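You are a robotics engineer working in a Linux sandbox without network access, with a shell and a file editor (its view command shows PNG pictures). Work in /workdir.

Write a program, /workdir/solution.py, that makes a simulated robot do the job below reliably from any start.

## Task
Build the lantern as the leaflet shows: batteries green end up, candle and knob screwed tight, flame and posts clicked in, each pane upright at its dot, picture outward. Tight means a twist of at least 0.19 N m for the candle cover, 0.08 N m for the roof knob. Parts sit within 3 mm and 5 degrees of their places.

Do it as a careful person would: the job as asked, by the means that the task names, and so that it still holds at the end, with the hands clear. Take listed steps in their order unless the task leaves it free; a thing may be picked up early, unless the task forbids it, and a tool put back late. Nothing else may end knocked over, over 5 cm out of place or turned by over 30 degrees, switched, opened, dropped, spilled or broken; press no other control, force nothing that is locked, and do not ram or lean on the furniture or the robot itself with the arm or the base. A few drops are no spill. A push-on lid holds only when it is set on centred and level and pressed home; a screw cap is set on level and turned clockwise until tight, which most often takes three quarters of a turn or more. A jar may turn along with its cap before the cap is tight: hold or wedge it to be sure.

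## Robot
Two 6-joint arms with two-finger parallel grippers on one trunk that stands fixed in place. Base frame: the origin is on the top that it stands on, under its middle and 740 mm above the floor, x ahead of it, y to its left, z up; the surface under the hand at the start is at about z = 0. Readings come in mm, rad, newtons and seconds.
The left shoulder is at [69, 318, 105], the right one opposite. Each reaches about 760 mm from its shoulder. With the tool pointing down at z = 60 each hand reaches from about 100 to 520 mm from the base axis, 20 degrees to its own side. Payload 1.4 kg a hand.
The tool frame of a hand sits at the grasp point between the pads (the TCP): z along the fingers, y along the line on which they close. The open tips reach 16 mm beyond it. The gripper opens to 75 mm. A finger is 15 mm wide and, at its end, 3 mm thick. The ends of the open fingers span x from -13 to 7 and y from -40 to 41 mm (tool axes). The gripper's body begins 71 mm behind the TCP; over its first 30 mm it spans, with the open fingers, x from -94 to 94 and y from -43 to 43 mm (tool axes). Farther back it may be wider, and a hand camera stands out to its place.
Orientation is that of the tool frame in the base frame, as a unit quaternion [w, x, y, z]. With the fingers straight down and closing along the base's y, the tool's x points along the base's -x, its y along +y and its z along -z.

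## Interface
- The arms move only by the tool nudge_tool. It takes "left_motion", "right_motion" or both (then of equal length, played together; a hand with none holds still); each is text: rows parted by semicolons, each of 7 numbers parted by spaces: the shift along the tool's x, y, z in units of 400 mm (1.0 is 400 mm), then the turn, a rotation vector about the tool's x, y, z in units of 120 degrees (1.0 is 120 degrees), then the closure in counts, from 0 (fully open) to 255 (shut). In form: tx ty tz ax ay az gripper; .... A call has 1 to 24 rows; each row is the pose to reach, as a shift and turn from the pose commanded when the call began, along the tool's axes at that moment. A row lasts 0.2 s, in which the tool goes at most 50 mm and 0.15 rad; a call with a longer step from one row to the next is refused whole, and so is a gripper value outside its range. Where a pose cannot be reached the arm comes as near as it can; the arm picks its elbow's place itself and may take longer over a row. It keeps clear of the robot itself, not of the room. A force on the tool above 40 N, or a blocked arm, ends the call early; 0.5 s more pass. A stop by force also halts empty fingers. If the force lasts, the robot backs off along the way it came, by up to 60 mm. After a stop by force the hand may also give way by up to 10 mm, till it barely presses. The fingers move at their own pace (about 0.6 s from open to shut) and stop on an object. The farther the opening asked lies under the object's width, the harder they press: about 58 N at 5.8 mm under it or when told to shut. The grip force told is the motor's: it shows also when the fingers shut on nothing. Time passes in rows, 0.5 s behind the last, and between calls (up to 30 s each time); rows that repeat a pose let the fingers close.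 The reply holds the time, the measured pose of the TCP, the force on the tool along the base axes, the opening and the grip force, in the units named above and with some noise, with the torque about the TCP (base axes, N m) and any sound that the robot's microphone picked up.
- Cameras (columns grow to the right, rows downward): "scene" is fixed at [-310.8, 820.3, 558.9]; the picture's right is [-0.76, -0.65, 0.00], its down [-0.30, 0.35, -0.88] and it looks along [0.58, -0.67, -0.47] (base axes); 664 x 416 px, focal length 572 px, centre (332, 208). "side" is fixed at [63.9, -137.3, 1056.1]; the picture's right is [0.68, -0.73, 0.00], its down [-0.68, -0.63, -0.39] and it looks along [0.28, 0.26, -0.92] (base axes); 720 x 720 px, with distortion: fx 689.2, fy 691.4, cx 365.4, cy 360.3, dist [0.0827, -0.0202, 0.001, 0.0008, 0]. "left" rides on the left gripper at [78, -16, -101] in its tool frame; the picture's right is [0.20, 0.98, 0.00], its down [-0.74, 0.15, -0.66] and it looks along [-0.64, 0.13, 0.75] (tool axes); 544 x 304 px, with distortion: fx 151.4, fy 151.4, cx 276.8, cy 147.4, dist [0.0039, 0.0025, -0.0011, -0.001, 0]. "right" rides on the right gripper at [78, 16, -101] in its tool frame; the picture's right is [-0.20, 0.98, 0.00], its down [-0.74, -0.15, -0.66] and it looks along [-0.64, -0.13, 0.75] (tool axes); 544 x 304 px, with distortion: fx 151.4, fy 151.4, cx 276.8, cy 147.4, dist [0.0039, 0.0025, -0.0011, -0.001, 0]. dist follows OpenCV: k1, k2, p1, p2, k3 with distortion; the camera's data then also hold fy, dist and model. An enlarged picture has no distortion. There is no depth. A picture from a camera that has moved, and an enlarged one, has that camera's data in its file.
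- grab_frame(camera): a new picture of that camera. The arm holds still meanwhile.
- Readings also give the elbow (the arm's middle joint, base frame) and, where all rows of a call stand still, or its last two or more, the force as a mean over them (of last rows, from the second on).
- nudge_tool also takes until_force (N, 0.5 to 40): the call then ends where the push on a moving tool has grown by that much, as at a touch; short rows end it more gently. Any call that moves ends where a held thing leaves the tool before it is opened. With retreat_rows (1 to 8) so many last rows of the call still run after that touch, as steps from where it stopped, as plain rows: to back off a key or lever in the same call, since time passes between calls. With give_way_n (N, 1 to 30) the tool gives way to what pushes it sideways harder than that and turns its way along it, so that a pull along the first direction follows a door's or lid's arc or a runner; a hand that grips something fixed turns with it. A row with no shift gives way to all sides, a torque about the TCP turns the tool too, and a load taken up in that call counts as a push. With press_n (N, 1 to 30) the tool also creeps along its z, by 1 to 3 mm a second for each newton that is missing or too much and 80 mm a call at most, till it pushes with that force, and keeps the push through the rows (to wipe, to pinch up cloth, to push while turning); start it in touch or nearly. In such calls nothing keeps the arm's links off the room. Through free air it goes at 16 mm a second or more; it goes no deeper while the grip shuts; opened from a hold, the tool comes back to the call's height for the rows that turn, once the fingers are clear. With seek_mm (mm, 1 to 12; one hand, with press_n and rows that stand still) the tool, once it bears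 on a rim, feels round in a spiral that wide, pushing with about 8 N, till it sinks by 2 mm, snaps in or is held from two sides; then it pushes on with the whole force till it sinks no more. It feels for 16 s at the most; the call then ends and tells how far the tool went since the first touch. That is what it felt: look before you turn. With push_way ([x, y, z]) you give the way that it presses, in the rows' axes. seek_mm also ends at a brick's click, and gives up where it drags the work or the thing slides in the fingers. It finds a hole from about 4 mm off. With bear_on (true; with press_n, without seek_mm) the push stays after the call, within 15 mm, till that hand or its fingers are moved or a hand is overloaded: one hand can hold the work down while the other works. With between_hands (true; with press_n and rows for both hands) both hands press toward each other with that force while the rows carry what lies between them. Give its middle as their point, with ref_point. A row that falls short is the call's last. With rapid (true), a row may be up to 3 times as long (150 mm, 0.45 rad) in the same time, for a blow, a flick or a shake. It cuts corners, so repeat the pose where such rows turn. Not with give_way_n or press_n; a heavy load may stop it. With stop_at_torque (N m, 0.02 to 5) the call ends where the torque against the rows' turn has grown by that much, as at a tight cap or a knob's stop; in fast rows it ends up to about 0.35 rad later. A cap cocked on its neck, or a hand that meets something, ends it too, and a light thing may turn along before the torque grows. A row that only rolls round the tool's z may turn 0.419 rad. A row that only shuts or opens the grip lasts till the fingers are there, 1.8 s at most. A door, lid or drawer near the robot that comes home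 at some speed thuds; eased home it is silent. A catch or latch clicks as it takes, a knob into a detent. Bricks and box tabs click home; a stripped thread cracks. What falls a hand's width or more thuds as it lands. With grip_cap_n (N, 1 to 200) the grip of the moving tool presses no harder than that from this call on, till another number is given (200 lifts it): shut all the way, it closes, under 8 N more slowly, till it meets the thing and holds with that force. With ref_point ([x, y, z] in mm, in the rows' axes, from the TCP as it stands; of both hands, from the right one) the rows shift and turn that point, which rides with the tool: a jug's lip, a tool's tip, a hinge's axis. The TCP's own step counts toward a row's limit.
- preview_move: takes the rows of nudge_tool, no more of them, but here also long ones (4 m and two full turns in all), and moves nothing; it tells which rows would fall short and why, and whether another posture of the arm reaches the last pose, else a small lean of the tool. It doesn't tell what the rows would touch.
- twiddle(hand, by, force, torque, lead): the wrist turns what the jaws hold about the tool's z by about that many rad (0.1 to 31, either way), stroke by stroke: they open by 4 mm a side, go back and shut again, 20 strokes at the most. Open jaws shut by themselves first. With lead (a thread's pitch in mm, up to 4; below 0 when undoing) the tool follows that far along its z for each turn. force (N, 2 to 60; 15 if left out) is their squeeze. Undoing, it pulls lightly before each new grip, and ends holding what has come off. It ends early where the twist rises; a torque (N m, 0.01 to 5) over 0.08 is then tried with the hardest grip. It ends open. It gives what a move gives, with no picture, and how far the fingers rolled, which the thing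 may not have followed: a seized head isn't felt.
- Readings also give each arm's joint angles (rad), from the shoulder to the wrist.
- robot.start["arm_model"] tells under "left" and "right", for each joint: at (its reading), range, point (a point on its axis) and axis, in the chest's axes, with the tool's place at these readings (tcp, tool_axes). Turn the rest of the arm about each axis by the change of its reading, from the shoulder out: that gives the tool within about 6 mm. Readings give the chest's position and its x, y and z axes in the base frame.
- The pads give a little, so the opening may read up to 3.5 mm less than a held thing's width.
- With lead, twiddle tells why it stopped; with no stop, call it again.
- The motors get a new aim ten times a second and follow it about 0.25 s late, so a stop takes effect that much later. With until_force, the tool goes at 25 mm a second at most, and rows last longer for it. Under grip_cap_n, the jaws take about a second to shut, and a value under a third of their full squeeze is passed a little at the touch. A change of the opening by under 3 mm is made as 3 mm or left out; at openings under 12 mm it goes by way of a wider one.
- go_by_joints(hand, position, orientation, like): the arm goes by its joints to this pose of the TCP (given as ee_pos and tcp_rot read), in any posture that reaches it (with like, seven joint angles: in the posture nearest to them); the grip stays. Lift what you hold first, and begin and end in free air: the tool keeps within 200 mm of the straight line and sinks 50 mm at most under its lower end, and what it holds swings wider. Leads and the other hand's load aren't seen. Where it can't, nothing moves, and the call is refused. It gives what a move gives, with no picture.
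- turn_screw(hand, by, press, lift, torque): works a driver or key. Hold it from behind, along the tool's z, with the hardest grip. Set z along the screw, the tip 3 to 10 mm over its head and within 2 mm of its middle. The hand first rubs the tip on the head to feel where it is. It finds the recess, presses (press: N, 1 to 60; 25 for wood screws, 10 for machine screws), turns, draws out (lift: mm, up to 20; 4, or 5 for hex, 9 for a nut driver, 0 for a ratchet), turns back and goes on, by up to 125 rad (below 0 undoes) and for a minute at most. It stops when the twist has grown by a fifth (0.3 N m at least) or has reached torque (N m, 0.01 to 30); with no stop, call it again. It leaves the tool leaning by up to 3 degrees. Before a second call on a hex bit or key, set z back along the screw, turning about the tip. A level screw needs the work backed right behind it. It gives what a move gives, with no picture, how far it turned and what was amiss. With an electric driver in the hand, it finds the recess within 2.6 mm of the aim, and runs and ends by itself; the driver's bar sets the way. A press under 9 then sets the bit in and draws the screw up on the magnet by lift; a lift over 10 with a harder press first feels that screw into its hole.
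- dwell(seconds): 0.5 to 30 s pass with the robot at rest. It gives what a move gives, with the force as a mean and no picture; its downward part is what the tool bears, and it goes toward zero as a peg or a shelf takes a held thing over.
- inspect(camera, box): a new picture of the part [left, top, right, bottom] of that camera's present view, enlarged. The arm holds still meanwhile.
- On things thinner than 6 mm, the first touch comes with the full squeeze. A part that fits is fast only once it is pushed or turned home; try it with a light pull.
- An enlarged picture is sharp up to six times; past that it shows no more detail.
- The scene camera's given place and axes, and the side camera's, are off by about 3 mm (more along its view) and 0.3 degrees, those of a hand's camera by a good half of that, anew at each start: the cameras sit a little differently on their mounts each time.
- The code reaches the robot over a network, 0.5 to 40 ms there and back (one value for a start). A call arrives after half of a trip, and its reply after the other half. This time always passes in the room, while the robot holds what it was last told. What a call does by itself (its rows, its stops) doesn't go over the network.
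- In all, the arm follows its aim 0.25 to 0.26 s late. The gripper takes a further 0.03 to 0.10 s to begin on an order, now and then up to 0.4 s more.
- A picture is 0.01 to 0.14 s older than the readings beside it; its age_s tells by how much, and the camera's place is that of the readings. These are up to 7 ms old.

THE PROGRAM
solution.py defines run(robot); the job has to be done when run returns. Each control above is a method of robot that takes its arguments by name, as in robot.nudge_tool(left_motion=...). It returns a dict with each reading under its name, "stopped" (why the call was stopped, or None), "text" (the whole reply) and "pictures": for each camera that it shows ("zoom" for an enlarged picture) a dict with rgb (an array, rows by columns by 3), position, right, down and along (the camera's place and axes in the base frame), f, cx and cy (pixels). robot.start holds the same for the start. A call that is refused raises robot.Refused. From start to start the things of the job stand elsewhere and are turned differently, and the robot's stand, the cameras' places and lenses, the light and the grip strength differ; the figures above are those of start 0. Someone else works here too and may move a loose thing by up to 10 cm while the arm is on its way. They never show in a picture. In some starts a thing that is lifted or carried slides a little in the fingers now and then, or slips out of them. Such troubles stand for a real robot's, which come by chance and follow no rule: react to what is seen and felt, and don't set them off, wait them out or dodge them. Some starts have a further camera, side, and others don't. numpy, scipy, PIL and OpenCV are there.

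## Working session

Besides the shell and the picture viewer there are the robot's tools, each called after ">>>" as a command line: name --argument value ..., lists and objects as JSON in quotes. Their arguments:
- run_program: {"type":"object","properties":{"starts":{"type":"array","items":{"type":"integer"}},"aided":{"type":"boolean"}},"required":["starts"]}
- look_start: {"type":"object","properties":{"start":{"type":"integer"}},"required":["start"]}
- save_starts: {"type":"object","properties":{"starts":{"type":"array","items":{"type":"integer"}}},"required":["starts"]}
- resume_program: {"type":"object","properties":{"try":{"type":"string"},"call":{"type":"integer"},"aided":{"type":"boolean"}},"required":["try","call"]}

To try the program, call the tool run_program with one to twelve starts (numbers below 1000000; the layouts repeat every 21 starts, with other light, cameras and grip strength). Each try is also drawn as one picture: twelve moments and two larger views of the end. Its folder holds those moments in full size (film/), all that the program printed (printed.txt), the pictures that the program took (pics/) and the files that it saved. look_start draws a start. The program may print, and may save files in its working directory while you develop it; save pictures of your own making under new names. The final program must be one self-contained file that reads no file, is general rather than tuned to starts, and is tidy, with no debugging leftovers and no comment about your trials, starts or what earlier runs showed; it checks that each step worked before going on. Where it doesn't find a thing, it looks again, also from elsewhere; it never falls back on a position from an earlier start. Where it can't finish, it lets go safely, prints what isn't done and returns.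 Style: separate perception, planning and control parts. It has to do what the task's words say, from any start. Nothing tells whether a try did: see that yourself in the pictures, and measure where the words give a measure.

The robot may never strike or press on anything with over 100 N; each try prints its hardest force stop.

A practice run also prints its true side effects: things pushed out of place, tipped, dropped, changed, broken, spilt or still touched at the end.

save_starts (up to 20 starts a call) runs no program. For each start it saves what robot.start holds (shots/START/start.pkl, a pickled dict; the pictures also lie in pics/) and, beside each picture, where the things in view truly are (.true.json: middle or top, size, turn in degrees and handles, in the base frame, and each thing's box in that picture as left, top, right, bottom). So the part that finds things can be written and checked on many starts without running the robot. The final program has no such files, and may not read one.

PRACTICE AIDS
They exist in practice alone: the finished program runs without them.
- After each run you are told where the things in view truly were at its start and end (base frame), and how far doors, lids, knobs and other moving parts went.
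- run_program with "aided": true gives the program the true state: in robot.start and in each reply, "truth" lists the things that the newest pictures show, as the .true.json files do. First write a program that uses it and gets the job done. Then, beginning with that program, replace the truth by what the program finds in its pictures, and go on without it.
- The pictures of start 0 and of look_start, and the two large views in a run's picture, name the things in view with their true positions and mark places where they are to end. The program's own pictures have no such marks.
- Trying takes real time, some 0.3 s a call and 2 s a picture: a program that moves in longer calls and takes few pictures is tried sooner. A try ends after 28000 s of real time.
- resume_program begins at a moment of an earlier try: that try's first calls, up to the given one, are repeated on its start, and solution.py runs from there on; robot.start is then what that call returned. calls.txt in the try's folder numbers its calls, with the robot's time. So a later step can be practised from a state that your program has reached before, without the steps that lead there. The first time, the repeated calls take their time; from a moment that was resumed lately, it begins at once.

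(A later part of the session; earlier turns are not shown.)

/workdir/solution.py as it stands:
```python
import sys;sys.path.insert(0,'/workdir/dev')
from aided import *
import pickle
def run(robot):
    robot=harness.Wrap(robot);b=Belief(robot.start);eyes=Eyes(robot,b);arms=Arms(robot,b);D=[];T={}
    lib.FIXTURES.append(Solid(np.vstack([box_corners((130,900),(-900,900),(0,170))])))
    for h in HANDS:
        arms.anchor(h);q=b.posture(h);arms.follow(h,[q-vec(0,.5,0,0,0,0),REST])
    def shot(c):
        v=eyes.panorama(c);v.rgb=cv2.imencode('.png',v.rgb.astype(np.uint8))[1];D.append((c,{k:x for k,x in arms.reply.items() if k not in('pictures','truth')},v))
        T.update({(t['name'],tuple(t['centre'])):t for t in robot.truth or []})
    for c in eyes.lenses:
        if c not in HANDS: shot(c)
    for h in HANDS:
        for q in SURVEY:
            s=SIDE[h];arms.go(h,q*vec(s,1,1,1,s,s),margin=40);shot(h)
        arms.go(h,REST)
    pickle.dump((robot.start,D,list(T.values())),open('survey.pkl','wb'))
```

```bash
cd /workdir && cat src/i_plan.py
```

```text
# ============================================================================
# Planning: room to move, routes, grips and viewpoints
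# ============================================================================

FIXTURES = [Solid(np.vstack([ring(56, 0), ring(56, 75)])), Solid(np.vstack([ring(36, 0), ring(36, 900)])),
            Solid(box_corners((705, 900), (-1200, 1200), (0, 900)))]
REST = vec(0.0, -0.75, 1.75, 1.1, 0.0, 0.0)

# Read postures of the left arm from which its camera overlooks the table; the right arm's are their mirror images.
SURVEY = np.array([(-0.4, -0.6, 1.8, 1.3, 0.3, -1.2), (-0.9, 0.1, 1.2, 1.2, 0.2, -1.7), (0.1, -0.1, 1.4, 1.3, -0.1, -1.5),
                   (0.7, 0.2, 0.7, 1.3, -0.1, -1.7), (1.4, -0.5, 2.0, 1.2, 0.8, -1.7)])


class Room:
    """The obstacles for one arm, as now believed, with the hand at some opening and perhaps carrying something."""

    FAR = 45.0

    def __init__(self, belief, hand, opening=None, load=None, ignore=(), other=None, extra=()):
        """load is (kind, pose in the tool's frame); other holds postures of the other arm (default: as it stands)."""
        self.foot = belief.foot(hand)
        self.error = belief.joint_error(hand)
        held = belief.held(hand)
        if load is None and held is not None and held not in ignore:
            load = held.kind, held.local
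        self.tool_balls = self.filled(hand, belief.opening[hand] if opening is None else opening, load)
        bodies = [(np.eye(4), solid) for solid in FIXTURES] + list(extra)
        for thing in belief.things:
            if thing not in ignore and thing.parent not in HANDS:
                bodies += [(belief.frame(thing), solid) for solid in thing.kind.shape.solids]
        self.bodies = []
        for T, solid in bodies:
            corners = apply(T, solid.corners)
            self.bodies.append((solid.planes @ inverse(T), corners.min(0), corners.max(0)))
        mate = OTHER[hand]
        other = belief.posture(mate)[None] if other is None else np.reshape(other, (-1, 6))
        carried = belief.held(mate)
        balls = self.filled(mate, belief.opening[mate], carried and (carried.kind, carried.local))
        centres, radii = arm_balls(belief.foot(mate), other, balls)
        self.mate = centres.reshape(-1, 3), np.tile(radii, len(other))
        if len(other):
            self.mate = self.coarse(*self.mate)

    @staticmethod
    def filled(hand, opening, load):
        balls = hand_balls(hand, opening)
        if load:
            points = apply(load[1], load[0].points)
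            balls = np.vstack([np.column_stack([points, np.ones(len(points))]), balls])
        return balls

    @staticmethod
    def coarse(centres, radii):
        """Fewer, larger balls in place of the small ones."""
        small = radii < 14
        cells = np.unique(np.round(centres[small] / 24), axis=0) * 24
        return np.vstack([cells, centres[~small]]), np.concatenate([np.full(len(cells), 20.0), radii[~small]])

    def slack(self, Q):
        """How far postures stay inside the joints' ranges."""
        read = Q - self.error
        return np.nan_to_num(np.minimum(read - JOINT_LOW, JOINT_HIGH - read).min(-1), nan=-9.0)

    def clearance(self, Q, floor=1.0):
        """For a stack of postures: the least distance to anything, up to FAR; that to the table counts times floor."""
        centres, radii = arm_balls(self.foot, np.reshape(Q, (-1, 6)), self.tool_balls)
        fixed = len(LINK_BALLS[0]) + 1
        own = len(LINK_BALLS[0]) + len(LINK_BALLS[1])
        tool = len(self.tool_balls)
        gaps = np.linalg.norm(centres[:, :tool, None] - centres[:, None, -own:], axis=-1) - radii[:tool, None] - radii[-own:]
        least = gaps.min((1, 2)) + 4
        points, radii = centres[:, :-fixed].reshape(-1, 3), np.tile(radii[:-fixed], len(centres))
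        gaps = np.minimum(self.gaps(points, radii), (points[:, 2] - radii) * floor).reshape(len(centres), -1)
        gaps[:, fixed - own:] *= 3
        return np.minimum(least, gaps.min(1))

    def gaps(self, points, radii):
        """For each ball: the distance to the nearest body or to the other arm, up to FAR."""
        gaps, reach = np.full(len(points), self.FAR), radii + self.FAR
        top, bottom = points + reach[:, None], points - reach[:, None]
        extent = bottom.min(0), top.max(0)
        for planes, low, high in self.bodies:
            if (extent[0] < high).all() and (extent[1] > low).all():
                near = np.flatnonzero((bottom[:, 2] < high[2]) & (bottom[:, 0] < high[0]) & (top[:, 0] > low[0]))
                near = near[(bottom[near, 1] < high[1]) & (top[near, 1] > low[1])]
                if len(near):
                    gaps[near] = np.minimum(gaps[near], (points[near] @ planes[:, :3].T + planes[:, 3]).max(1) - radii[near])
        others, sizes = self.mate
        near = ((others + sizes[:, None] > extent[0]) & (others - sizes[:, None] < extent[1])).all(1)
        if near.any():
            gaps = np.minimum(gaps, (cdist(points, others[near]) - sizes[near]).min(1) - radii - 10)
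        return gaps


TRAVEL = vec(380, 380, 330, 230, 170, 110)


def travel(a, b):
    """About how far the hand goes between postures."""
    return np.linalg.norm((a - b) * TRAVEL, axis=-1)


def route(room, start, goal, margin=26.0):
    """Postures from start to goal whose straight joins keep clear; None if there are none."""
    ends = np.array([start, goal])
    floor = 0.36
    tight = room.clearance(ends, floor)

    def clear(Q):
        need = np.minimum(margin, (np.minimum(0.7 * tight, tight) - 1 + 0.16 * travel(Q[:, None], ends)).min(1))
        return room.clearance(Q, floor) >= need

    def joined(a, b):
        Q = np.linspace(a, b, int(travel(a, b) / 14) + 3)[1:-1]
        return clear(Q[len(Q) // 8::4]).all() and clear(Q).all()

    if joined(start, goal):
        return ends
    rng = np.random.default_rng(0)
    lifts = [vec(0, -up, -bend, 0.6 * bend, 0, 0) for up in (0.12, 0.25, 0.45, 0.7) for bend in (-0.5 * up, 0, 0.7 * up)]
    nodes = [q + lift for q in (start, goal, (start + goal) / 2) for lift in lifts]
    nodes += [np.concatenate([q[:1], REST[1:4], q[4:]]) for q in ends]
    for spread in (0.0, 0.15, 0.35, 0.7):
        drawn = [nodes[k] + spread * rng.standard_normal(6) for k in rng.integers(len(nodes), size=50 if spread else 0)]
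        drawn += [q + 0.4 * spread * rng.standard_normal(6) for q in ends for _ in range(12 if spread else 0)]
        Q = np.clip(nodes + drawn, JOINT_LOW + room.error + 0.03, JOINT_HIGH + room.error - 0.03)
        Q = np.vstack([ends, Q[clear(Q)]])
        cost, known = travel(Q[:, None], Q) + 40, set()
        for _ in range(260):
            distance, before = dijkstra(cost, indices=0, return_predecessors=True)
            if not np.isfinite(distance[1]):
                break
            path = [1]
            while path[0]:
                path.insert(0, before[path[0]])
            steps = [step for step in zip(path, path[1:]) if step not in known]
            if not steps:
                return Q[path]
            if joined(*Q[list(steps[0])]):
                known.add(steps[0])
            else:
                cost[steps[0]] = cost[steps[0][::-1]] = 0
    return None


def grip_pose(point, bite, tilt):
    """The tool's pose in a part's frame; a positive tilt takes the camera's side down."""
    return shift(*point) @ turn_y(-tilt) @ DOWNWARD @ shift(*-pad_point(bite))


def grips_of(kind):
    """All grips of a kind, as poses of the tool in its frame, leaving out those that its symmetry gives."""
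    sides = (0, math.pi) if kind.folds == 1 else (0,)
    return [turn_z(side) @ grip_pose(point, bite, tilt * DEG) for side in sides for point, bite in kind.holds for tilt in kind.tilts]


def likenesses(kind):
    """The turns about its z that leave a kind alike."""
    count = kind.folds or 24
    return turns(2, np.arange(count) * 2 * math.pi / count)


def levelled(kind, T):
    """The same pose, but with a lying round thing rolled so that its y is level."""
    return along(T[:3, 2], T[:3, 3], UP) if kind.folds == 0 and tilt_of(T) > 0.7 else T


def rate(room, tools, lift, least=1.5):
    """The cost of working at each tool pose and of coming straight down on it from so high."""
    shape, tools = np.shape(tools)[:-2], np.reshape(tools, (-1, 4, 4))
    rise = np.zeros_like(tools)
    rise[:, 2, 3] = np.broadcast_to(lift, shape).ravel()
    stack = np.array([postures(room.foot, tools + share * rise) for share in (0, 0.5, 1)])
    slack = room.slack(stack).min(0)
    cost = np.full(len(tools), np.inf)
    able = np.flatnonzero((slack > 0.05) & (stack[:, :, 2].min(0) > 0.5))
    if len(able):
        Q = stack[0, able]
        gap = room.clearance(Q)
        free = gap > least
        if free.any():
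            gap[free] = np.minimum(gap[free], room.clearance(stack[2, able[free]]))
        comfort = 3 * np.maximum(1 - slack[able] / 0.25, 0) ** 2 + 0.25 * Q[:, 4] ** 2 + 0.08 * Q[:, 5] ** 2
        comfort += 1.5 * np.maximum(1.1 - Q[:, 2], 0) ** 2 + 3 * np.maximum(1 - (gap - least) / 9, 0) ** 2
        cost[able] = np.where(gap > least, comfort, np.inf)
    return cost.reshape(shape)


VIEW_POSTURES = np.random.default_rng(2).uniform((-1.9, -1.1, 0.6, -1.35, -1.25, -1.8), (1.9, 1.3, 2.7, 1.35, 1.25, 1.8), (70000, 6))


def viewpoint(eyes, hand, points, wish, room, screens=((), ()), ignore=(), margin=30.0):
    """A posture from which a hand's camera sees the points; wish(offsets of the eye) gives the cost of each place.

    screens holds further balls that block the view.
    """
    belief, lens = eyes.belief, eyes.lenses[hand]
    now = belief.posture(hand)
    Q = np.vstack([now, VIEW_POSTURES])
    mount = inverse(belief.frame(hand)) @ eyes.eye(hand)
    cameras = link_frames(room.foot, Q)[-1] @ mount
    middle = np.mean(points, axis=0)
    local = np.einsum("nji,nj->ni", cameras[:, :3, :3], middle - cameras[:, :3, 3])
    cost = wish(cameras[:, :3, 3] - middle) + travel(Q, now) / 900 + 0.8 * (1 - unit(local)[:, 2]) + 0.25
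    cost[0] -= 0.45
    order = np.flatnonzero(lens.inside(lens.project(local), 35))
    order = order[np.argsort(cost[order])[:900]]
    own = [(inverse(mount) @ shift(0, side * FULL_OPENING / 2, 0), FINGER_KINDS[side].shape.solids, 9.0) for side in (-1, 1)]
    nothing = np.zeros((0, 3)), np.zeros(0)
    order = order[~hidden(local[order], own + [(inverse(mount), PALM, 12.0)], nothing)]
    things = [(belief.frame(t), t.kind.shape.solids) for t in belief.things if t.parent not in HANDS and t not in ignore]
    for point in points:
        bodies = [(shift(*-point) @ T, solids, 1.0) for T, solids in things]
        balls = np.reshape(screens[0], (-1, 3)) - point, np.asarray(screens[1], float)
        cost[order] += 3.0 / len(points) * hidden(cameras[order, :3, 3] - point, bodies, balls)
    order = order[np.argsort(cost[order])]
    for at in range(0, len(order), 60):
        batch = order[at:at + 60]
        free = room.clearance(Q[batch]) >= margin
        if free.any():
            return Q[batch[free][0]]
    return None


class Seat:
    """Where a part belongs: its pose on a parent (None is the table), and how it is made fast there.

    mouths are the heights over that pose at which it enters an opening, the highest first;
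    marks are the things that show where the seat is; twist, in N m, is for a thread.
    """

    def __init__(self, parent, local, mouths=(0.0,), marks=(), clicks=False, twist=0.0):
        self.parent, self.local, self.mouths, self.marks = parent, local, mouths, list(marks)
        self.clicks, self.twist = clicks, twist

    def place(self, belief):
        return belief.frame(self.parent) @ self.local


def root_of(thing):
    return thing if thing is None or thing.parent is None or thing.parent in HANDS else root_of(thing.parent)


def open_for(kind):
    return min(kind.width + 18, FULL_OPENING)


def release_for(kind):
    return min(kind.width + 9, FULL_OPENING)


def hover_for(kind, T, tools):
    """How far above these tool poses the fingertips are clear of a thing at T."""
    return np.maximum(apply(T, kind.points)[:, 2].max() - tools[..., 2, 3] + 30, 36)


def gripping(kind, T):
    """The tool's poses on a thing at T, by its likenesses and its grips."""
    level, ways = levelled(kind, T), likenesses(kind)
    return level @ (ways if level is T else ways[::len(ways) // 2])[:, None] @ np.array(grips_of(kind))


def pick_costs(belief, hand, thing):
    """For each grip of a thing: the least cost of taking it so, and that grip as the thing now stands."""
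    T = belief.frame(thing)
    tools = gripping(thing.kind, T)
    cost = rate(Room(belief, hand, open_for(thing.kind), other=REST), tools, hover_for(thing.kind, T, tools))
    return cost.min(0), inverse(T) @ tools[cost.argmin(0), np.arange(cost.shape[1])]


def place_costs(room, kind, grips, places, height):
    """For places (any leading axes), likenesses and grips: the cost of lowering the thing from that height."""
    turned = np.asarray(places)[..., None, None, :, :] @ likenesses(kind)[:, None]
    tools = turned @ np.array(grips)
    lever = tools[..., :2, 3] - tools[..., :2, :3] @ WRIST_TO_TCP - turned[..., :2, 3]
    return rate(room, tools, height + 12) + 0.6 * (lever ** 2).sum(-1) / 150 ** 2


def seat_costs(belief, hand, thing, seat):
    """For each grip of a thing: the least cost of seating it so."""
    kind = thing.kind
    room = Room(belief, hand, release_for(kind), ignore=[thing], other=REST)
    return place_costs(room, kind, grips_of(kind), seat.place(belief), seat.mouths[0]).min(0)


def plan_transfer(belief, thing, seat):
    """The best way to bring a thing to its seat in one grip: cost, hand and grip."""
    plans = []
    for hand in HANDS:
        cost, grips = pick_costs(belief, hand, thing)
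        if np.isfinite(cost).any():
            cost = cost + seat_costs(belief, hand, thing, seat)
        plans.append((cost.min(), hand, grips[cost.argmin()]))
    return min(plans, key=lambda plan: plan[0])


def free_spots(belief, area, radius, ignore, pitch):
    """Places on the table, inside the area's outline, with a free circle of this radius."""
    low, high = area.corners.min(0), area.corners.max(0)
    spots = np.array([(x, y, 0) for x in np.arange(low[0], high[0], pitch) for y in np.arange(low[1], high[1], pitch)])
    spots = spots[area.distance(spots) <= 0]
    room = Room(belief, "left", ignore=ignore, other=REST)
    disc = np.vstack([ring(share * radius, z, count=int(share * radius / 2) + 1) for share in (0, 0.35, 0.7, 1) for z in (7, 22)])
    points = (spots[:, None] + disc).reshape(-1, 3)
    return spots[room.gaps(points, np.zeros(len(points))).reshape(len(spots), -1).min(1) > 8]


def plan_stopover(belief, thing, seat, area):
    """The best way to set a thing down elsewhere on the table so that a second grip seats it: cost, hand, grip and place."""
    kind, T = thing.kind, belief.frame(thing)
    lying = tilt_of(T) > 0.7
    attitude = turn_y(math.pi / 2) if lying else np.eye(4)
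    attitude = shift(0, 0, 0.3 - apply(attitude, kind.points)[:, 2].min()) @ attitude @ shift(0, 0, -kind.middle[2] * lying)
    spots = free_spots(belief, area, max(kind.radius, 25) + 10, [thing], 45)
    yaws = np.arange(0, 360 if lying else 360 // (kind.folds or 360), 30) * DEG
    places = np.array([standing(x, y, 0, yaw) @ attitude for x, y, _ in spots for yaw in yaws])
    if not len(places):
        return np.inf, None, None, None
    tools = np.array([gripping(kind, place) for place in places])
    firsts, onward = [], np.full(len(places), np.inf)
    for hand in HANDS:
        (taking, grips), seating = pick_costs(belief, hand, thing), seat_costs(belief, hand, thing, seat)
        useful = np.isfinite(taking) | np.isfinite(seating)
        there = np.full((len(places), len(useful)), np.inf)
        if useful.any():
            some = tools[:, ::1 + tools.shape[1] // 10, useful]
            there[:, useful] = rate(Room(belief, hand, open_for(kind), ignore=[thing], other=REST), some, 40).min(1)
        firsts.append((hand, grips, there + taking))
        onward = np.minimum(onward, (there + seating).min(1))
    plans = []
    for hand, grips, cost in firsts:
        k, g = np.unravel_index((cost + onward[:, None]).argmin(), cost.shape)
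        plans.append((cost[k, g] + onward[k], hand, grips[g], places[k]))
    return min(plans, key=lambda plan: plan[0])


def slide_path(start, goal):
    """Poses of the lantern on its way over the table: first shifted, then turned."""
    move, turn = goal[:3, 3] - start[:3, 3], wrap(yaw_of(goal) - yaw_of(start))
    shifts = [shift(*share * move) @ start for share in np.linspace(0, 1, int(norm(move) / 9) + 2)]
    return np.array(shifts + [shifts[-1] @ turn_z(a) for a in np.linspace(0, turn, int(abs(turn) / 0.08) + 2)[1:]])


def plan_lantern(belief, base, thing, seat, area):
    """The best pose to slide the lantern to so that a thing can be seated in one grip: cost and pose."""
    kind, B = thing.kind, belief.frame(base)
    parts = [t for t in belief.things if root_of(t) is base]
    spots = free_spots(belief, area, BASE.radius + 4, parts, 15)
    spots = spots[np.argsort(np.linalg.norm(spots - B[:3, 3], axis=1))]
    spots = spots[np.unique(np.round((spots - B[:3, 3]) / 45), axis=0, return_index=True)[1]]
    goals = [standing(x, y, 0, yaw_of(B) + a * DEG) for x, y, _ in spots for a in range(-165, 181, 15)]
    goals += [shift(x, y) @ B @ turn_z(a * DEG) for x in (-40, 0, 40) for y in (-40, 0, 40) for a in (-30, -15, 0, 15, 30)]
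    goals = np.array([G for G in goals if norm(G[:3, 3] - B[:3, 3]) < 170])
    effort = np.array([0.5 + d / 90 + 0.25 * a for d, a in (gap_between(B, G) for G in goals)])
    cost = np.full(len(goals), np.inf)
    for hand in HANDS:
        taking = pick_costs(belief, hand, thing)[0]
        best = [g for g in np.argsort(taking)[:16] if np.isfinite(taking[g])]
        if best:
            room = Room(belief, hand, release_for(kind), ignore=parts + [thing], other=REST)
            there = place_costs(room, kind, np.array(grips_of(kind))[best], goals @ inverse(B) @ seat.place(belief), seat.mouths[0])
            cost = np.minimum(cost, (there.min(1) + taking[best]).min(1))
    room, before, plans = Room(belief, "left", ignore=parts, other=REST), base.local, [(np.inf, None)]
    rim = np.vstack([apply(turn_z(k * math.pi / 2), [(x, 70, z) for x in range(-70, 70, 7) for z in (7, 22)]) for k in range(4)])
    for k in np.argsort(cost + effort)[:150]:
        if len(plans) > 6 or cost[k] + effort[k] >= min(plan[0] for plan in plans):
            break
        points = np.vstack([apply(T, rim) for T in slide_path(B, goals[k])])
        gaps = room.gaps(points, np.zeros(len(points))).reshape(-1, len(rim)).min(1)
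        if gaps.min() >= min(9, gaps[0] - 1):
            base.local = goals[k]
            plans.append((plan_transfer(belief, thing, seat)[0] + effort[k], goals[k]))
            base.local = before
    return min(plans, key=lambda plan: plan[0])


def plan_slide(belief, base, handles, goal):
    """The grip that slides the lantern farthest toward a pose: hand, handle, grip and the lantern's poses on the way."""
    path = slide_path(belief.frame(base), goal)
    motions = path @ inverse(path[0])
    parts = [t for t in belief.things if root_of(t) is base]
    plans = [(np.inf, None, None, None, None)]
    for hand, handle in itertools.product(HANDS, handles):
        T, opening = belief.frame(handle), open_for(handle.kind)
        tools = gripping(handle.kind, T).reshape(-1, 4, 4)
        lift = hover_for(handle.kind, T, tools)
        first = rate(Room(belief, hand, opening, other=REST), tools, lift) + 2 * (1 + tools[:, 2, 2])
        room = Room(belief, hand, opening, ignore=parts, other=REST)
        for k in np.argsort(first)[:12]:
            if np.isfinite(first[k]):
                costs = rate(room, motions @ tools[k], lift[k])
                count = int(np.argmin(np.append(costs < 4, False)))
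                if count > 2:
                    cost = first[k] + costs[count - 1] + (count < len(path)) * (3 + 6 * (1 - count / len(path)))
                    plans.append((cost, hand, handle, inverse(T) @ tools[k], path[:count]))
    return min(plans, key=lambda plan: plan[0])[1:]
```

```bash
cd /workdir && cat src/j_control.py src/k_skills.py; cat dev/exp_job.py dev/scene.py dev/pv.py; cp solution.py dev/exp_survey.py
```

```text
# ============================================================================
# Control: moving the arms
# ============================================================================

class Trouble(Exception):
    """A step did not go as it should."""


class Lost(Trouble):
    """A thing is not where it was believed to be."""

    def __init__(self, thing):
        super().__init__(f"lost sight of the {thing.kind.name}")
        self.thing = thing


def quaternion_of(T):
    x, y, z, w = Rotation.from_matrix(T[:3, :3]).as_quat()
    return [w, x, y, z]


class Arms:
    """Sends motions, given in true poses and postures, and keeps the belief's readings up to date."""

    def __init__(self, robot, belief):
        self.robot, self.belief = robot, belief
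        self.reply = robot.start
        self.aim = {hand: belief.q[hand].copy() for hand in HANDS}
        self.sag = {hand: np.zeros(6) for hand in HANDS}
        self.closure = {hand: 0 for hand in HANDS}
        self.adrift = {hand: True for hand in HANDS}

    def _take(self, reply, approach=None):
        self.reply = reply
        self.belief.read(reply, approach)
        return reply

    def play(self, hand, aims, closure=None, **options):
        """Plays rows of read postures. Tells why it stopped early, or None."""
        closures = np.broadcast_to(self.closure[hand] if closure is None else closure, len(aims))
        for at in range(0, len(aims), 24):
            chunk = np.array(aims[at:at + 24])
            back = inverse(tool_pose(arm_foot(hand), self.aim[hand]))
            rows = ["%.6f %.6f %.6f %.6f %.6f %.6f %d" % (*twist_of(back @ T) / np.repeat([400, 120 * DEG], 3), c)
                    for T, c in zip(link_frames(arm_foot(hand), chunk)[-1], closures[at:at + 24])]
            reply = self.robot.nudge_tool(**{hand + "_motion": "; ".join(rows)}, **options)
            trail = np.vstack([self.belief.q[hand], chunk])
            apart = np.abs(trail - chunk[-1]) > 0.012
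            last = len(trail) - 1 - np.argmax(apart[::-1], axis=0)
            came = np.where(apart.any(0), trail[last, np.arange(6)], self.belief.q[hand])
            self._take(reply, None if reply["stopped"] else {hand: came})
            self.closure[hand], self.aim[hand] = int(closures[at:at + 24][-1]), chunk[-1]
            stopped = reply["stopped"] or ("out of reach" if "out of reach" in reply["text"] else None)
            if stopped:
                self.aim[hand], self.adrift[hand] = self.belief.q[hand].copy(), True
                return stopped
        return None

    def anchor(self, hand):
        """Makes the commanded pose known again, in free air, after the robot has changed it by itself."""
        if self.adrift[hand]:
            q = np.clip(self.belief.q[hand], JOINT_LOW + 0.02, JOINT_HIGH - 0.02)
            T = tool_pose(arm_foot(hand), q)
            try:
                self._take(self.robot.go_by_joints(hand=hand, position=T[:3, 3].tolist(), orientation=quaternion_of(T)))
            except self.robot.Refused:
                pass
            self.aim[hand], self.adrift[hand] = q, False

    def paced(self, hand, path, pace=1.0):
        """Rows along straight joins of read postures, easing in and out and slowing at corners."""
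        rows = []
        for a, b in zip(path, path[1:]):
            tools = link_frames(arm_foot(hand), np.linspace(a, b, 9))[-1]
            need = max(max(d / 44, turn / 0.135) for d, turn in (gap_between(A, B) for A, B in zip(tools, tools[1:]))) * 8
            need = max(need, np.abs(b - a).max() / 0.17) / pace
            speeds = np.ones(1) if need < 0.5 else np.concatenate([[0.55], np.ones(max(math.ceil(need - 0.95), 0)), [0.4]])
            rows += [a + share * (b - a) for share in np.cumsum(speeds) / speeds.sum()]
        return rows

    def follow(self, hand, path, closure=None, pace=1.0):
        """Goes from where the arm is through these true postures."""
        aims = [self.aim[hand]] + [self.belief.reading_for(hand, q) + self.sag[hand] for q in path]
        stopped = self.play(hand, self.paced(hand, aims, pace), closure)
        if stopped:
            raise Trouble(f"the {hand} arm was stopped on its way: {stopped}")

    def go(self, hand, goal, opening=None, margin=26.0, room=None):
        """Goes round all obstacles to a true posture."""
        belief = self.belief
        if opening is None and travel(belief.posture(hand), goal) < 1:
            return
        widest = max(belief.opening[hand], opening or 0)
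        for share in (1.0, 0.6, 0.3):
            path = route(room or Room(belief, hand, widest), belief.posture(hand), goal, margin * share)
            if path is not None:
                self.anchor(hand)
                return self.follow(hand, path[1:], None if opening is None else closure_for(opening), 0.5 + share / 2)
        raise Trouble(f"no free way for the {hand} arm")

    def aims_for(self, hand, tools):
        Q = postures(self.belief.foot(hand), np.array(tools))
        if np.isnan(Q).any():
            raise Trouble(f"out of the {hand} arm's reach")
        return np.array([self.belief.reading_for(hand, q) for q in Q]) + self.sag[hand]

    def line(self, hand, goal, step=14.0, closure=None):
        """Moves the tool straight to a true pose, by so many mm a row."""
        self.anchor(hand)
        here = self.belief.frame(hand)
        distance, angle = gap_between(here, goal)
        count = max(1, math.ceil(max(distance / step, angle / 0.1)))
        shares = np.arange(1, count + 1) / count
        aims = self.aims_for(hand, [blend(here, goal, share) for share in shares])
        lead = self.aim[hand] - self.belief.q[hand] - self.sag[hand]
        return self.play(hand, aims + lead * (1 - shares[:, None]), closure)

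    def hover(self, hand, goal, step=14.0):
        """Moves straight through free air, and learns how far the arm stays behind its command there."""
        stopped = self.line(hand, goal, step)
        if stopped:
            raise Trouble(f"the {hand} hand was stopped: {stopped}")
        lag = self.aim[hand] - self.belief.q[hand] - self.sag[hand]
        self.sag[hand] = np.clip(self.sag[hand] + lag - 0.8 * np.clip(lag, -0.007, 0.007), -0.04, 0.04)

    def bend(self, hand, posture, point, newtons, twist=0.0):
        """How far the command has to lead the soft joints to push down at a point, and to twist clockwise about it."""
        screws, force = joint_screws(self.belief.foot(hand), posture)[0], -newtons * UP
        return screws.T @ np.concatenate([force, np.cross(point, force) - 1000 * twist * UP]) / 1000 / JOINT_STIFFNESS

    def press(self, hand, point, newtons, twist=0.0):
        """Pushes down at a point, and twists about it, from where the arm is."""
        self.anchor(hand)
        rest = self.belief.q[hand] + self.sag[hand]
        lead = self.bend(hand, self.belief.posture(hand), point, newtons, twist)
        return self.play(hand, self.paced(hand, [self.aim[hand], rest + lead], 0.25) + [rest + lead])

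    def relax(self, hand):
        """Takes the command back to where the arm is."""
        self.anchor(hand)
        self.play(hand, self.paced(hand, [self.aim[hand], self.belief.q[hand] + self.sag[hand]], 0.6))

    def set_opening(self, hand, opening, **options):
        self.play(hand, [self.aim[hand]], closure_for(opening), **options)

    def wait(self, seconds):
        return self._take(self.robot.dwell(seconds=seconds))


def closure_for(opening):
    return int(round(255 * (1 - np.clip(opening / FULL_OPENING, 0, 1))))


# ============================================================================
# Control: handling parts
# ============================================================================

def squeezed(T, tool, grip):
    """Where a thing at T ends when the fingers of this tool close on it."""
    across = tool[:3, 1]
    T = about(tool[:3, 3], turn_onto(T[:3, :3] @ grip[:3, 1], across)) @ T
    return shift(*across * ((tool[:3, 3] - apply(T, grip[:3, 3])) @ across)) @ T


def flattened(T):
    return standing(T[0, 3], T[1, 3], 0, yaw_of(T))


class Worker:
    """Takes, carries and seats parts, looking before and after each move."""

    def __init__(self, belief, eyes, arms):
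        self.belief, self.eyes, self.arms = belief, eyes, arms

    # ---- looking

    def outline(self, thing):
        return apply(self.belief.frame(thing), thing.kind.corners)

    def check(self, cameras, thing):
        """Looks at a thing, which has to be about where it is believed to be."""
        if self.eyes.look(cameras, [thing], self.outline(thing)).get(thing, 0) < Eyes.ENOUGH:
            raise Lost(thing)

    def watch(self, hand, point, things, postures_to_come):
        """Brings the other hand's camera to look at a point from the side."""
        belief, mate = self.belief, OTHER[hand]
        own = unit((self.eyes.eye(hand)[:3, 3] - point)[:2])

        def wish(offsets):
            distance = np.linalg.norm(offsets, axis=1)
            return ((distance - 200) / 110) ** 2 + ((offsets[:, 2] / distance - 0.45) / 0.3) ** 2 + 1.5 * (unit(offsets[:, :2]) @ own) ** 2

        room = Room(belief, mate, other=np.vstack([belief.posture(hand), postures_to_come]))
        goal = viewpoint(self.eyes, mate, [point], wish, room, belief.balls(hand), things, 32.0)
        if goal is not None:
            self.arms.go(mate, goal)

    def study_joint(self, cameras, thing, seat):
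        """Looks at a part together with what it goes into."""
        mouth = seat.place(self.belief) @ shift(0, 0, seat.mouths[0] + thing.kind.low[2])
        points = np.vstack([self.outline(thing), apply(mouth, ring(max(thing.kind.radius, 45), 0))])
        return self.eyes.look(cameras, [thing] + seat.marks, points, 10)

    def offset(self, thing, seat):
        """How far a part is from its seat: sideways at its worst corner, and in height."""
        kind = thing.kind
        T = inverse(seat.place(self.belief)) @ self.belief.frame(thing)
        feet = kind.corners[::2] if kind.folds else vec(0, 0, kind.low[2])[None]
        moves = apply(T, feet) - feet
        return float(np.linalg.norm(moves[:, :2], axis=1).max()), float(moves[:, 2].mean())

    def touched(self, thing, seat, much=1.0):
        """Allows for a part and the lantern having shifted in a contact."""
        if seat.parent is not None:
            self.belief.loosen(root_of(seat.parent), much * spreads(0.7, 0, 0, 0.01))
        if thing.parent in HANDS:
            self.belief.loosen(thing, much * vec(0.4, 0.2, 0.4, 0.01, 0.02, 0.005), self.belief.frame(thing.parent) @ shift(0, 0, 6))

    # ---- taking and letting go

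    def reach(self, hand, tool, opening=None):
        """Takes a hand to a pose, with the other one out of the way."""
        goal = postures(self.belief.foot(hand), tool)[0]
        if np.isnan(goal).any():
            raise Trouble(f"out of the {hand} arm's reach")
        if travel(self.belief.posture(OTHER[hand]), REST) > 60:
            self.arms.go(OTHER[hand], REST)
        self.arms.go(hand, goal, opening)

    def grasp(self, thing, hand, grip):
        """Comes down on a thing by sight and shuts the fingers on it."""
        belief, arms, kind = self.belief, self.arms, thing.kind

        def tool(height):
            return shift(0, 0, height) @ belief.frame(thing) @ grip

        hover = float(hover_for(kind, belief.frame(thing), tool(0)))
        self.reach(hand, tool(hover), open_for(kind))
        self.check([hand], thing)
        for height in (hover - 10, 10):
            arms.hover(hand, tool(height))
            self.eyes.look([hand], [thing], self.outline(thing))
        arms.line(hand, tool(0), step=5)
        self.eyes.look([hand], [thing], self.outline(thing))
        self.shut(thing, hand)

    def shut(self, thing, hand):
        self.arms.set_opening(hand, 0)
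        if abs(self.belief.opening[hand] - thing.kind.width + 1.5) > 3.5:
            raise Lost(thing)

    def take_hold(self, thing, hand, grip):
        """Takes in that a thing now rides between the fingers."""
        belief = self.belief
        T = squeezed(belief.frame(thing), belief.frame(hand), grip)
        belief.put(thing, T, vec(0.7, 0.15, 0.7, 0.01, 0.03, 0.01), hand, belief.frame(hand) @ shift(0, 0, 6))

    def pick(self, thing, hand, grip):
        self.grasp(thing, hand, grip)
        self.take_hold(thing, hand, grip)
        self.arms.hover(hand, shift(0, 0, 40) @ self.belief.frame(hand), step=8)
        self.eyes.look([hand], [thing], self.outline(thing))

    def let_go(self, thing, hand):
        """Opens the fingers and lifts them clear of a thing."""
        self.arms.set_opening(hand, release_for(thing.kind))
        tool = self.belief.frame(hand)
        self.arms.hover(hand, shift(0, 0, float(hover_for(thing.kind, self.belief.frame(thing), tool))) @ tool, step=10)

    def release(self, thing, seat):
        """Leaves a held part in its seat."""
        belief, hand = self.belief, thing.parent
        self.arms.relax(hand)
        belief.put(thing, seat.place(belief), spreads(0.5, 1.5, 0.015, 0.01), seat.parent)
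        self.let_go(thing, hand)
        self.touched(thing, seat)
        self.study_joint([hand, OTHER[hand]], thing, seat)

    # ---- seating

    def tool_for(self, thing, seat, height):
        return seat.place(self.belief) @ shift(0, 0, height) @ inverse(thing.local)

    def approach(self, thing, seat):
        """Brings a held part over its seat, turned as suits the arm, with the other hand watching."""
        belief, hand, kind, top = self.belief, thing.parent, thing.kind, seat.mouths[0]
        room = Room(belief, hand, release_for(kind), ignore=[thing], other=REST)
        tools = seat.place(belief) @ likenesses(kind) @ inverse(thing.local)
        cost = rate(room, tools, top + 10, least=-3) + 0.1 * np.abs(np.nan_to_num(postures(room.foot, tools)[:, 5]))
        if not np.isfinite(cost).any():
            raise Trouble(f"the {kind.name} cannot reach its seat in this grip")
        seat.local = seat.local @ likenesses(kind)[cost.argmin()]
        self.reach(hand, self.tool_for(thing, seat, top + 14))
        self.touched(thing, seat)
        self.study_joint([hand], thing, seat)
        if seat.marks:
            lower = postures(room.foot, np.array([self.tool_for(thing, seat, z) for z in (0, top / 2)]))
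            self.watch(hand, apply(seat.place(belief), (0, 0, top + kind.low[2])), [thing, seat.parent], lower)
            self.study_joint([OTHER[hand], "scene"], thing, seat)

    def enter(self, thing, seat, mouth):
        """Feels a held part into an opening, lifting and aiming anew when it lands on the rim."""
        arms, hand = self.arms, thing.parent
        cameras = [hand, OTHER[hand]]
        for _ in range(10):
            for height in (6, 3.5):
                arms.hover(hand, self.tool_for(thing, seat, mouth + height), step=8)
                self.study_joint(cameras, thing, seat)
                trace("aim", self.offset(thing, seat))
            for depth in (4, 8):
                arms.line(hand, self.tool_for(thing, seat, mouth - depth), step=1.5)
                self.touched(thing, seat)
                self.study_joint(cameras, thing, seat)
                aside, height = self.offset(thing, seat)
                trace("down", (aside, height - mouth))
                if height < mouth - 2.8 and aside < 2.5 or seat.clicks and depth == 8 and aside < 0.6:
                    return
                if aside > 2:
                    break
        raise Trouble(f"the {thing.kind.name} does not go in")

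    def lower(self, thing, seat, height):
        """Slides a part that has entered down to this height."""
        while self.offset(thing, seat)[1] > height + 30:
            before = self.offset(thing, seat)[1]
            self.arms.line(thing.parent, self.tool_for(thing, seat, before - 28), step=5)
            self.touched(thing, seat)
            self.study_joint([thing.parent, OTHER[thing.parent]], thing, seat)
            trace("lower", self.offset(thing, seat))
            if self.offset(thing, seat)[1] > before - 8:
                raise Trouble(f"the {thing.kind.name} is stuck")
        self.arms.line(thing.parent, self.tool_for(thing, seat, height), step=4)

    def push_home(self, thing, seat):
        """Pushes a held part down, harder each time, until it has clicked or has come to its floor."""
        arms, hand = self.arms, thing.parent
        for newtons in (10, 18, 26, 33) if seat.clicks else (3, 8, 16):
            arms.press(hand, apply(self.belief.frame(thing), (0, 0, 0)), newtons)
            clicked = "click" in arms.reply["text"]
            self.touched(thing, seat, 2)
            self.study_joint([hand, OTHER[hand]], thing, seat)
            trace("push", newtons, self.offset(thing, seat), clicked)
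            if clicked if seat.clicks else self.offset(thing, seat)[1] < 1.2:
                return True
        return False

    def insert(self, thing, seat):
        """Takes a held part all the way into its seat, and leaves it there."""
        self.approach(thing, seat)
        for mouth in seat.mouths:
            if mouth != seat.mouths[0]:
                self.lower(thing, seat, mouth + 8)
            self.enter(thing, seat, mouth)
        self.lower(thing, seat, -2)
        done = self.screw(thing, seat) if seat.twist else self.push_home(thing, seat)
        self.release(thing, seat)
        return done

    def set_down(self, thing, place):
        """Sets a held part down on the table."""
        seat = Seat(None, place)
        self.approach(thing, seat)
        hand = thing.parent
        self.arms.hover(hand, self.tool_for(thing, seat, 7))
        self.arms.line(hand, self.tool_for(thing, seat, -2.5), step=2)
        self.arms.relax(hand)
        self.belief.put(thing, place, spreads(3, 0.3, 0.01, 0.06))
        self.let_go(thing, hand)
        self.check([hand], thing)

    # ---- turning

    def arc(self, hand, centre, angle, room):
        """Tool poses round an upright axis, as far toward this angle as the arm has room."""
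        steps = np.arange(1, int(abs(angle) / 0.1) + 1) * math.copysign(0.1, angle)
        tools = shift(*centre) @ turns(2, steps) @ shift(*-centre) @ self.belief.frame(hand)
        Q = postures(room.foot, tools)
        able = (room.slack(Q) > 0.05) & (Q[:, 2] > 0.5) & (room.clearance(np.nan_to_num(Q)) > 2)
        return tools[:np.argmin(np.append(able, False))]

    def swing(self, hand, tools, centre, newtons=0.0):
        """Follows tool poses while pushing down at a point."""
        arms = self.arms
        arms.anchor(hand)
        aims = arms.aims_for(hand, tools) + [arms.bend(hand, q, centre, newtons) for q in postures(self.belief.foot(hand), tools)]
        rows = [arms.aim[hand]]
        for aim in aims:
            count = math.ceil(max(gap_between(*link_frames(arm_foot(hand), np.array([rows[-1], aim]))[-1]) / vec(40, 0.135)))
            rows += list(np.linspace(rows[-1], aim, max(count, 1) + 1)[1:])
        return arms.play(hand, rows[1:])

    def regrip(self, thing, seat, room):
        """Lets go of a part on its thread and takes it again as far back as the arm goes."""
        belief, arms, hand = self.belief, self.arms, thing.parent
        arms.relax(hand)
        self.touched(thing, seat)
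        self.study_joint([OTHER[hand], hand], thing, seat)
        grip = inverse(thing.local)
        belief.put(thing, seat.place(belief) @ shift(0, 0, self.offset(thing, seat)[1]), spreads(0.2, 0.4, 0.005), seat.parent)
        arms.set_opening(hand, open_for(thing.kind))
        centre = belief.frame(thing)[:3, 3]
        tools = self.arc(hand, centre, 4.2, room)
        if len(tools):
            self.swing(hand, tools, centre)
        self.study_joint([OTHER[hand], hand], thing, seat)
        T = belief.frame(thing)
        T = T @ turn_z(yaw_of(inverse(T) @ belief.frame(hand) @ inverse(grip)))
        thing.local = inverse(belief.frame(seat.parent)) @ T
        arms.hover(hand, T @ grip)
        self.shut(thing, hand)
        self.take_hold(thing, hand, grip)

    def screw(self, thing, seat):
        """Turns a held part down its thread until it stands still under the seat's twist.

        The hand's push holds the lantern on the table, so the twist stays below what turns the lantern along.
        """
        belief, hand, base = self.belief, thing.parent, root_of(seat.parent)
        room = Room(belief, hand, open_for(thing.kind), ignore=[thing])
        newtons, span, turned = 4.0, 0.75, 0.0
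        while turned < 40 and newtons < 32:
            centre = belief.frame(thing)[:3, 3]
            tools = self.arc(hand, centre, -span, room)
            stroke = 0.1 * len(tools)
            turned += stroke + 0.1
            if len(tools) < 2:
                self.regrip(thing, seat, room)
                continue
            before = inverse(belief.frame(base)) @ belief.frame(thing)
            self.swing(hand, tools, centre, newtons)
            felt = self.arms.reply[hand + "_ft_torque"][2]
            belief.put(base, belief.frame(base) @ turn_z(-0.3 * stroke), spreads(1.5, 0.1, 0.002, 0.3 * stroke))
            self.touched(thing, seat)
            self.study_joint([OTHER[hand], hand], thing, seat)
            gained = -wrap(yaw_of(inverse(belief.frame(base)) @ belief.frame(thing)) - yaw_of(before))
            height = self.offset(thing, seat)[1]
            trace("screw", (stroke, gained, felt, height))
            if gained < 0.25 * stroke:
                if felt >= seat.twist:
                    return height < 2
                newtons, span = max(newtons + 4, 45 * seat.twist - 2), 0.25
            elif height < 1.1 or gained < 0.7 * stroke:
                newtons, span = max(newtons, 45 * seat.twist - 2), 0.25
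        return False

    def slide(self, base, handles, goal):
        """Slides the lantern over the table to a pose, by one of the handles."""
        belief, arms = self.belief, self.arms
        for _ in range(5):
            distance, angle = gap_between(belief.frame(base), goal)
            if distance < 10 and angle < 0.12:
                return
            hand, handle, grip, path = plan_slide(belief, base, handles, goal)
            if hand is None:
                break
            self.grasp(handle, hand, grip)
            start, tool = belief.frame(base), belief.frame(hand)
            self.swing(hand, path @ inverse(path[0]) @ tool, tool[:3, 3])
            arms.relax(hand)
            belief.put(base, flattened(belief.frame(hand) @ inverse(tool) @ start), spreads(3, 0.1, 0.002, 0.04))
            self.let_go(handle, hand)
            self.check([hand, "scene"], base)
            trace("slid", gap_between(belief.frame(base), goal))
        raise Trouble("the lantern cannot be slid")
import sys;sys.path.insert(0,'/workdir/dev')
from aided import *
def run(robot):
    robot=harness.Wrap(robot);harness.SAVE['views']=True
    st=harness.resumed(robot)
    if st is None:
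        st=setup(robot);checkpoint(st,'setup')
    b,eyes,arms,th=st;base=th[BASE][0];w=Worker(b,eyes,arms)
    if not hasattr(arms,'sag'): arms.sag={h:np.zeros(6) for h in HANDS}
    for t in b.things:
        if t.kind.name.endswith('pane'): t.kind=next(k for k in PANES.values() if k.name==t.kind.name)
    if 'area' not in th:
        P=np.array([b.frame(t)[:3,3] for t in b.things]);th['area']=Solid(np.vstack([P*vec(1,1,0)+vec(0,0,z) for z in(-9,9)]))
    area=th['area'];posts=th[POST];cover=th[COVER][0];frame=th[FRAME][0];roof=th[ROOF][0]
    def fit(things,seat):
        things=[t for t in things if t.parent is None]
        for _ in range(4):
            t0=time.process_time()
            (c,h,g),t=min(((plan_transfer(b,t,seat),t) for t in things),key=lambda p:p[0][0]);log('plan',t.kind.name,c,h,np.degrees(math.acos(-g[2,2])),g[:3,3])
            if c>2.5:
                handles=[p for p in posts if p.parent is base] or [p for p in [cover] if p.parent is base]
                L=plan_lantern(b,base,t,seat,area) if handles else (np.inf,)
                S=plan_stopover(b,t,seat,area) if t.kind is not POST and t.kind not in PANES.values() else (np.inf,)
                log('lantern',L[0],'stopover',S[0],'cpu',time.process_time()-t0)
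                if L[0]<min(c,S[0]+1): log(L[1]);w.slide(base,handles,L[1]);checkpoint(st,'slid');continue
                if S[0]+1<c: log(S[1:]);w.pick(t,S[1],S[2]);w.set_down(t,S[3]);checkpoint(st,'stopover');continue
            assert np.isfinite(c)
            w.pick(t,h,g);log('inhand',twist_of(t.local@g));checkpoint(st,'picked') if 0 else 0
            ok=w.insert(t,seat);log('DONE',t.kind.name,ok,w.offset(t,seat))
            b.put(t,seat.place(b),spreads(.25,.25,.004,.004),seat.parent);th['n']=th.get('n',0)+1;checkpoint(st,t.kind.name);return
    steps=[(th[BATTERY],Seat(base,shift(x*CELL_PITCH,0,24),(14,),[base])) for x in(0,-1,1)]
    steps+=[([cover],Seat(base,shift(0,0,24),(51,14),[base],twist=.38)),(th[FLAME],Seat(cover,shift(0,0,55),(7,),[cover,base],clicks=True))]
    steps+=[(posts,Seat(base,shift(48*x,48*y,24),(12,),[base],clicks=True)) for x,y in CORNERS]
    steps+=[(th[PANES[c]],Seat(base,turn_z(k*math.pi/2)@shift(0,-48,24),(110,),[base]+posts)) for k,c in enumerate(SIDES)]
    steps+=[([frame],Seat(base,shift(0,0,134),(7,),[base]+posts)),([roof],Seat(frame,shift(0,0,2.6),(6,),[frame,base])),(th[KNOB],Seat(roof,shift(0,0,61),(9,),[roof],twist=.16))]
    for things,seat in steps[th.get('n',0):9]: fit(things,seat)
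"""dev: fill a belief from truth."""
import json,pickle
from lib import *
def load_start(s):
    st=pickle.load(open(f'/workdir/shots/{s}/start.pkl','rb'));T={}
    for c in ('side','scene','left','right'):
        try:
            for t in json.load(open(f'/workdir/shots/{s}/pics/000_{c}.true.json'))['things']: T[(t['name'],tuple(t['centre']))]=t
        except Exception: pass
    st['truth']=list(T.values());return st
KINDS={'lantern base':BASE,'battery':BATTERY,'candle cover':COVER,'flame tip':FLAME,'lantern post':POST,'top frame':FRAME,'lantern roof':ROOF,**{k.name:k for k in PANES.values()}}
def truth_pose(t):
    k=KINDS[t['name']];x,y,z=t['centre'];a=t['yaw']*DEG;z0=t['foot_top_z'][0]
    if k is FLAME and t['tilt']>45: return k,shift(x,y,6.4)@turn_z(a)@turn_y(-89*DEG)@shift(0,0,-17)
    if k is POST: z0=z0-POST.low[2]
    return k,standing(x,y,z0,a)
def fill(b,truth):
    out={}
    for t in truth:
        if t['name'] not in KINDS: continue
        k,T=truth_pose(t);loose=k is POST or k in PANES.values()
        out.setdefault(k,[]).append(b.add(k,T,spreads(1.5 if loose else .5,.7 if loose else .1,.04 if loose else .002,.015)))
    if POST in out:
        ps=[b.frame(p) for p in out[POST]];c=np.mean([p[:3,3] for p in ps],0);d=ps[-1][:3,3]-ps[0][:3,3]
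        out[POST_RACK]=[b.add(POST_RACK,standing(c[0],c[1],0,math.atan2(d[1],d[0])),spreads(2,.1,.002,.02))]
    ps=[b.frame(out[k][0]) for k in PANES.values() if k in out]
    if len(ps)==4:
        c=np.mean([p[:3,3] for p in ps],0);out[PANE_RACK]=[b.add(PANE_RACK,standing(c[0],c[1],0,yaw_of(ps[0])),spreads(2,.1,.002,.02))]
    return out
class Fake:
    def __init__(s,st): s.start=st
import sys,pickle,glob
from lib import *
from sheet import sheet
st,D,T=pickle.load(open(sorted(glob.glob(f'/workdir/runs/*_start{sys.argv[1]}/survey.pkl'))[-1],'rb'))
ims=[cv2.imdecode(v.rgb,1)[:,:,::-1] for c,r,v in D];print([i.shape for i in ims])
sheet([cv2.resize(i,(520,291),interpolation=cv2.INTER_AREA) for i in ims],3,'/workdir/view/a.jpg',[f'{k} {d[0]}' for k,d in enumerate(D)])
cv2.imwrite('/workdir/view/b.jpg',ims[int(sys.argv[2])])
```

```bash
cd /workdir && grep -h "heard" runs/021_start0/log.txt runs/020_start0/log.txt | cut -c1-330 | head; cat dev/lg dev/lt dev/build.sh dev/draw.py
```

```text
  c316 t288.4 nudge_tool left rows7  pos [206.3, 145.7, 90.7] F [0.3, -1.3, 17.2] M [0.04, -0.37, 0.06] w 11.0 57.8  left hand out of reach, approached as far as the arm can: row 3 (row 3: the arm would meet the robot's body; short by 3.0 mm and 0.017 rad) | heard: snap
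#!/bin/bash
# last run's log
d=$(ls -d /workdir/runs/* | tail -1); sed 's/  */ /g; s/nudge_tool //' $d/log.txt | cut -c1-${1:-230}
#!/bin/bash
# traces only of a run (default last): lt [run] [width]
d=${1:-$(ls -d /workdir/runs/* | tail -1)}; [ -d "$d" ] || d=$(ls -d /workdir/runs/$1* | tail -1)
grep -v '^  [cv][0-9]' $d/log.txt | sed 's/  */ /g' | cut -c1-${2:-150} | awk '/^ (aim|down|lower|push|screw|tighten)/{printf "%s",$0;n=1;next}{if(n)print "";n=0;print}END{print ""}'
#!/bin/bash
cd /workdir; cat src/*.py > dev/lib.py
import cv2,numpy as np
def draw(fit,scale=1.5,gamma=0.75):
    ims={}
    for t in fit.traces:
        v=t.view
        if id(v) not in ims:
            im=(255*(np.clip(v.rgb[:,:,::-1],0,255)/255)**gamma).astype(np.uint8);ims[id(v)]=cv2.resize(im,None,fx=scale,fy=scale,interpolation=cv2.INTER_CUBIC)
        im=ims[id(v)];met=getattr(t,'met',np.zeros(t.count,bool))
        for p,m in zip(t.pixels,met):
            cv2.circle(im,tuple(((p+.5)*scale*8-4).astype(int)),10,(0,255,0) if m else (0,0,255),-1,cv2.LINE_AA,3)
    return list(ims.values())
```

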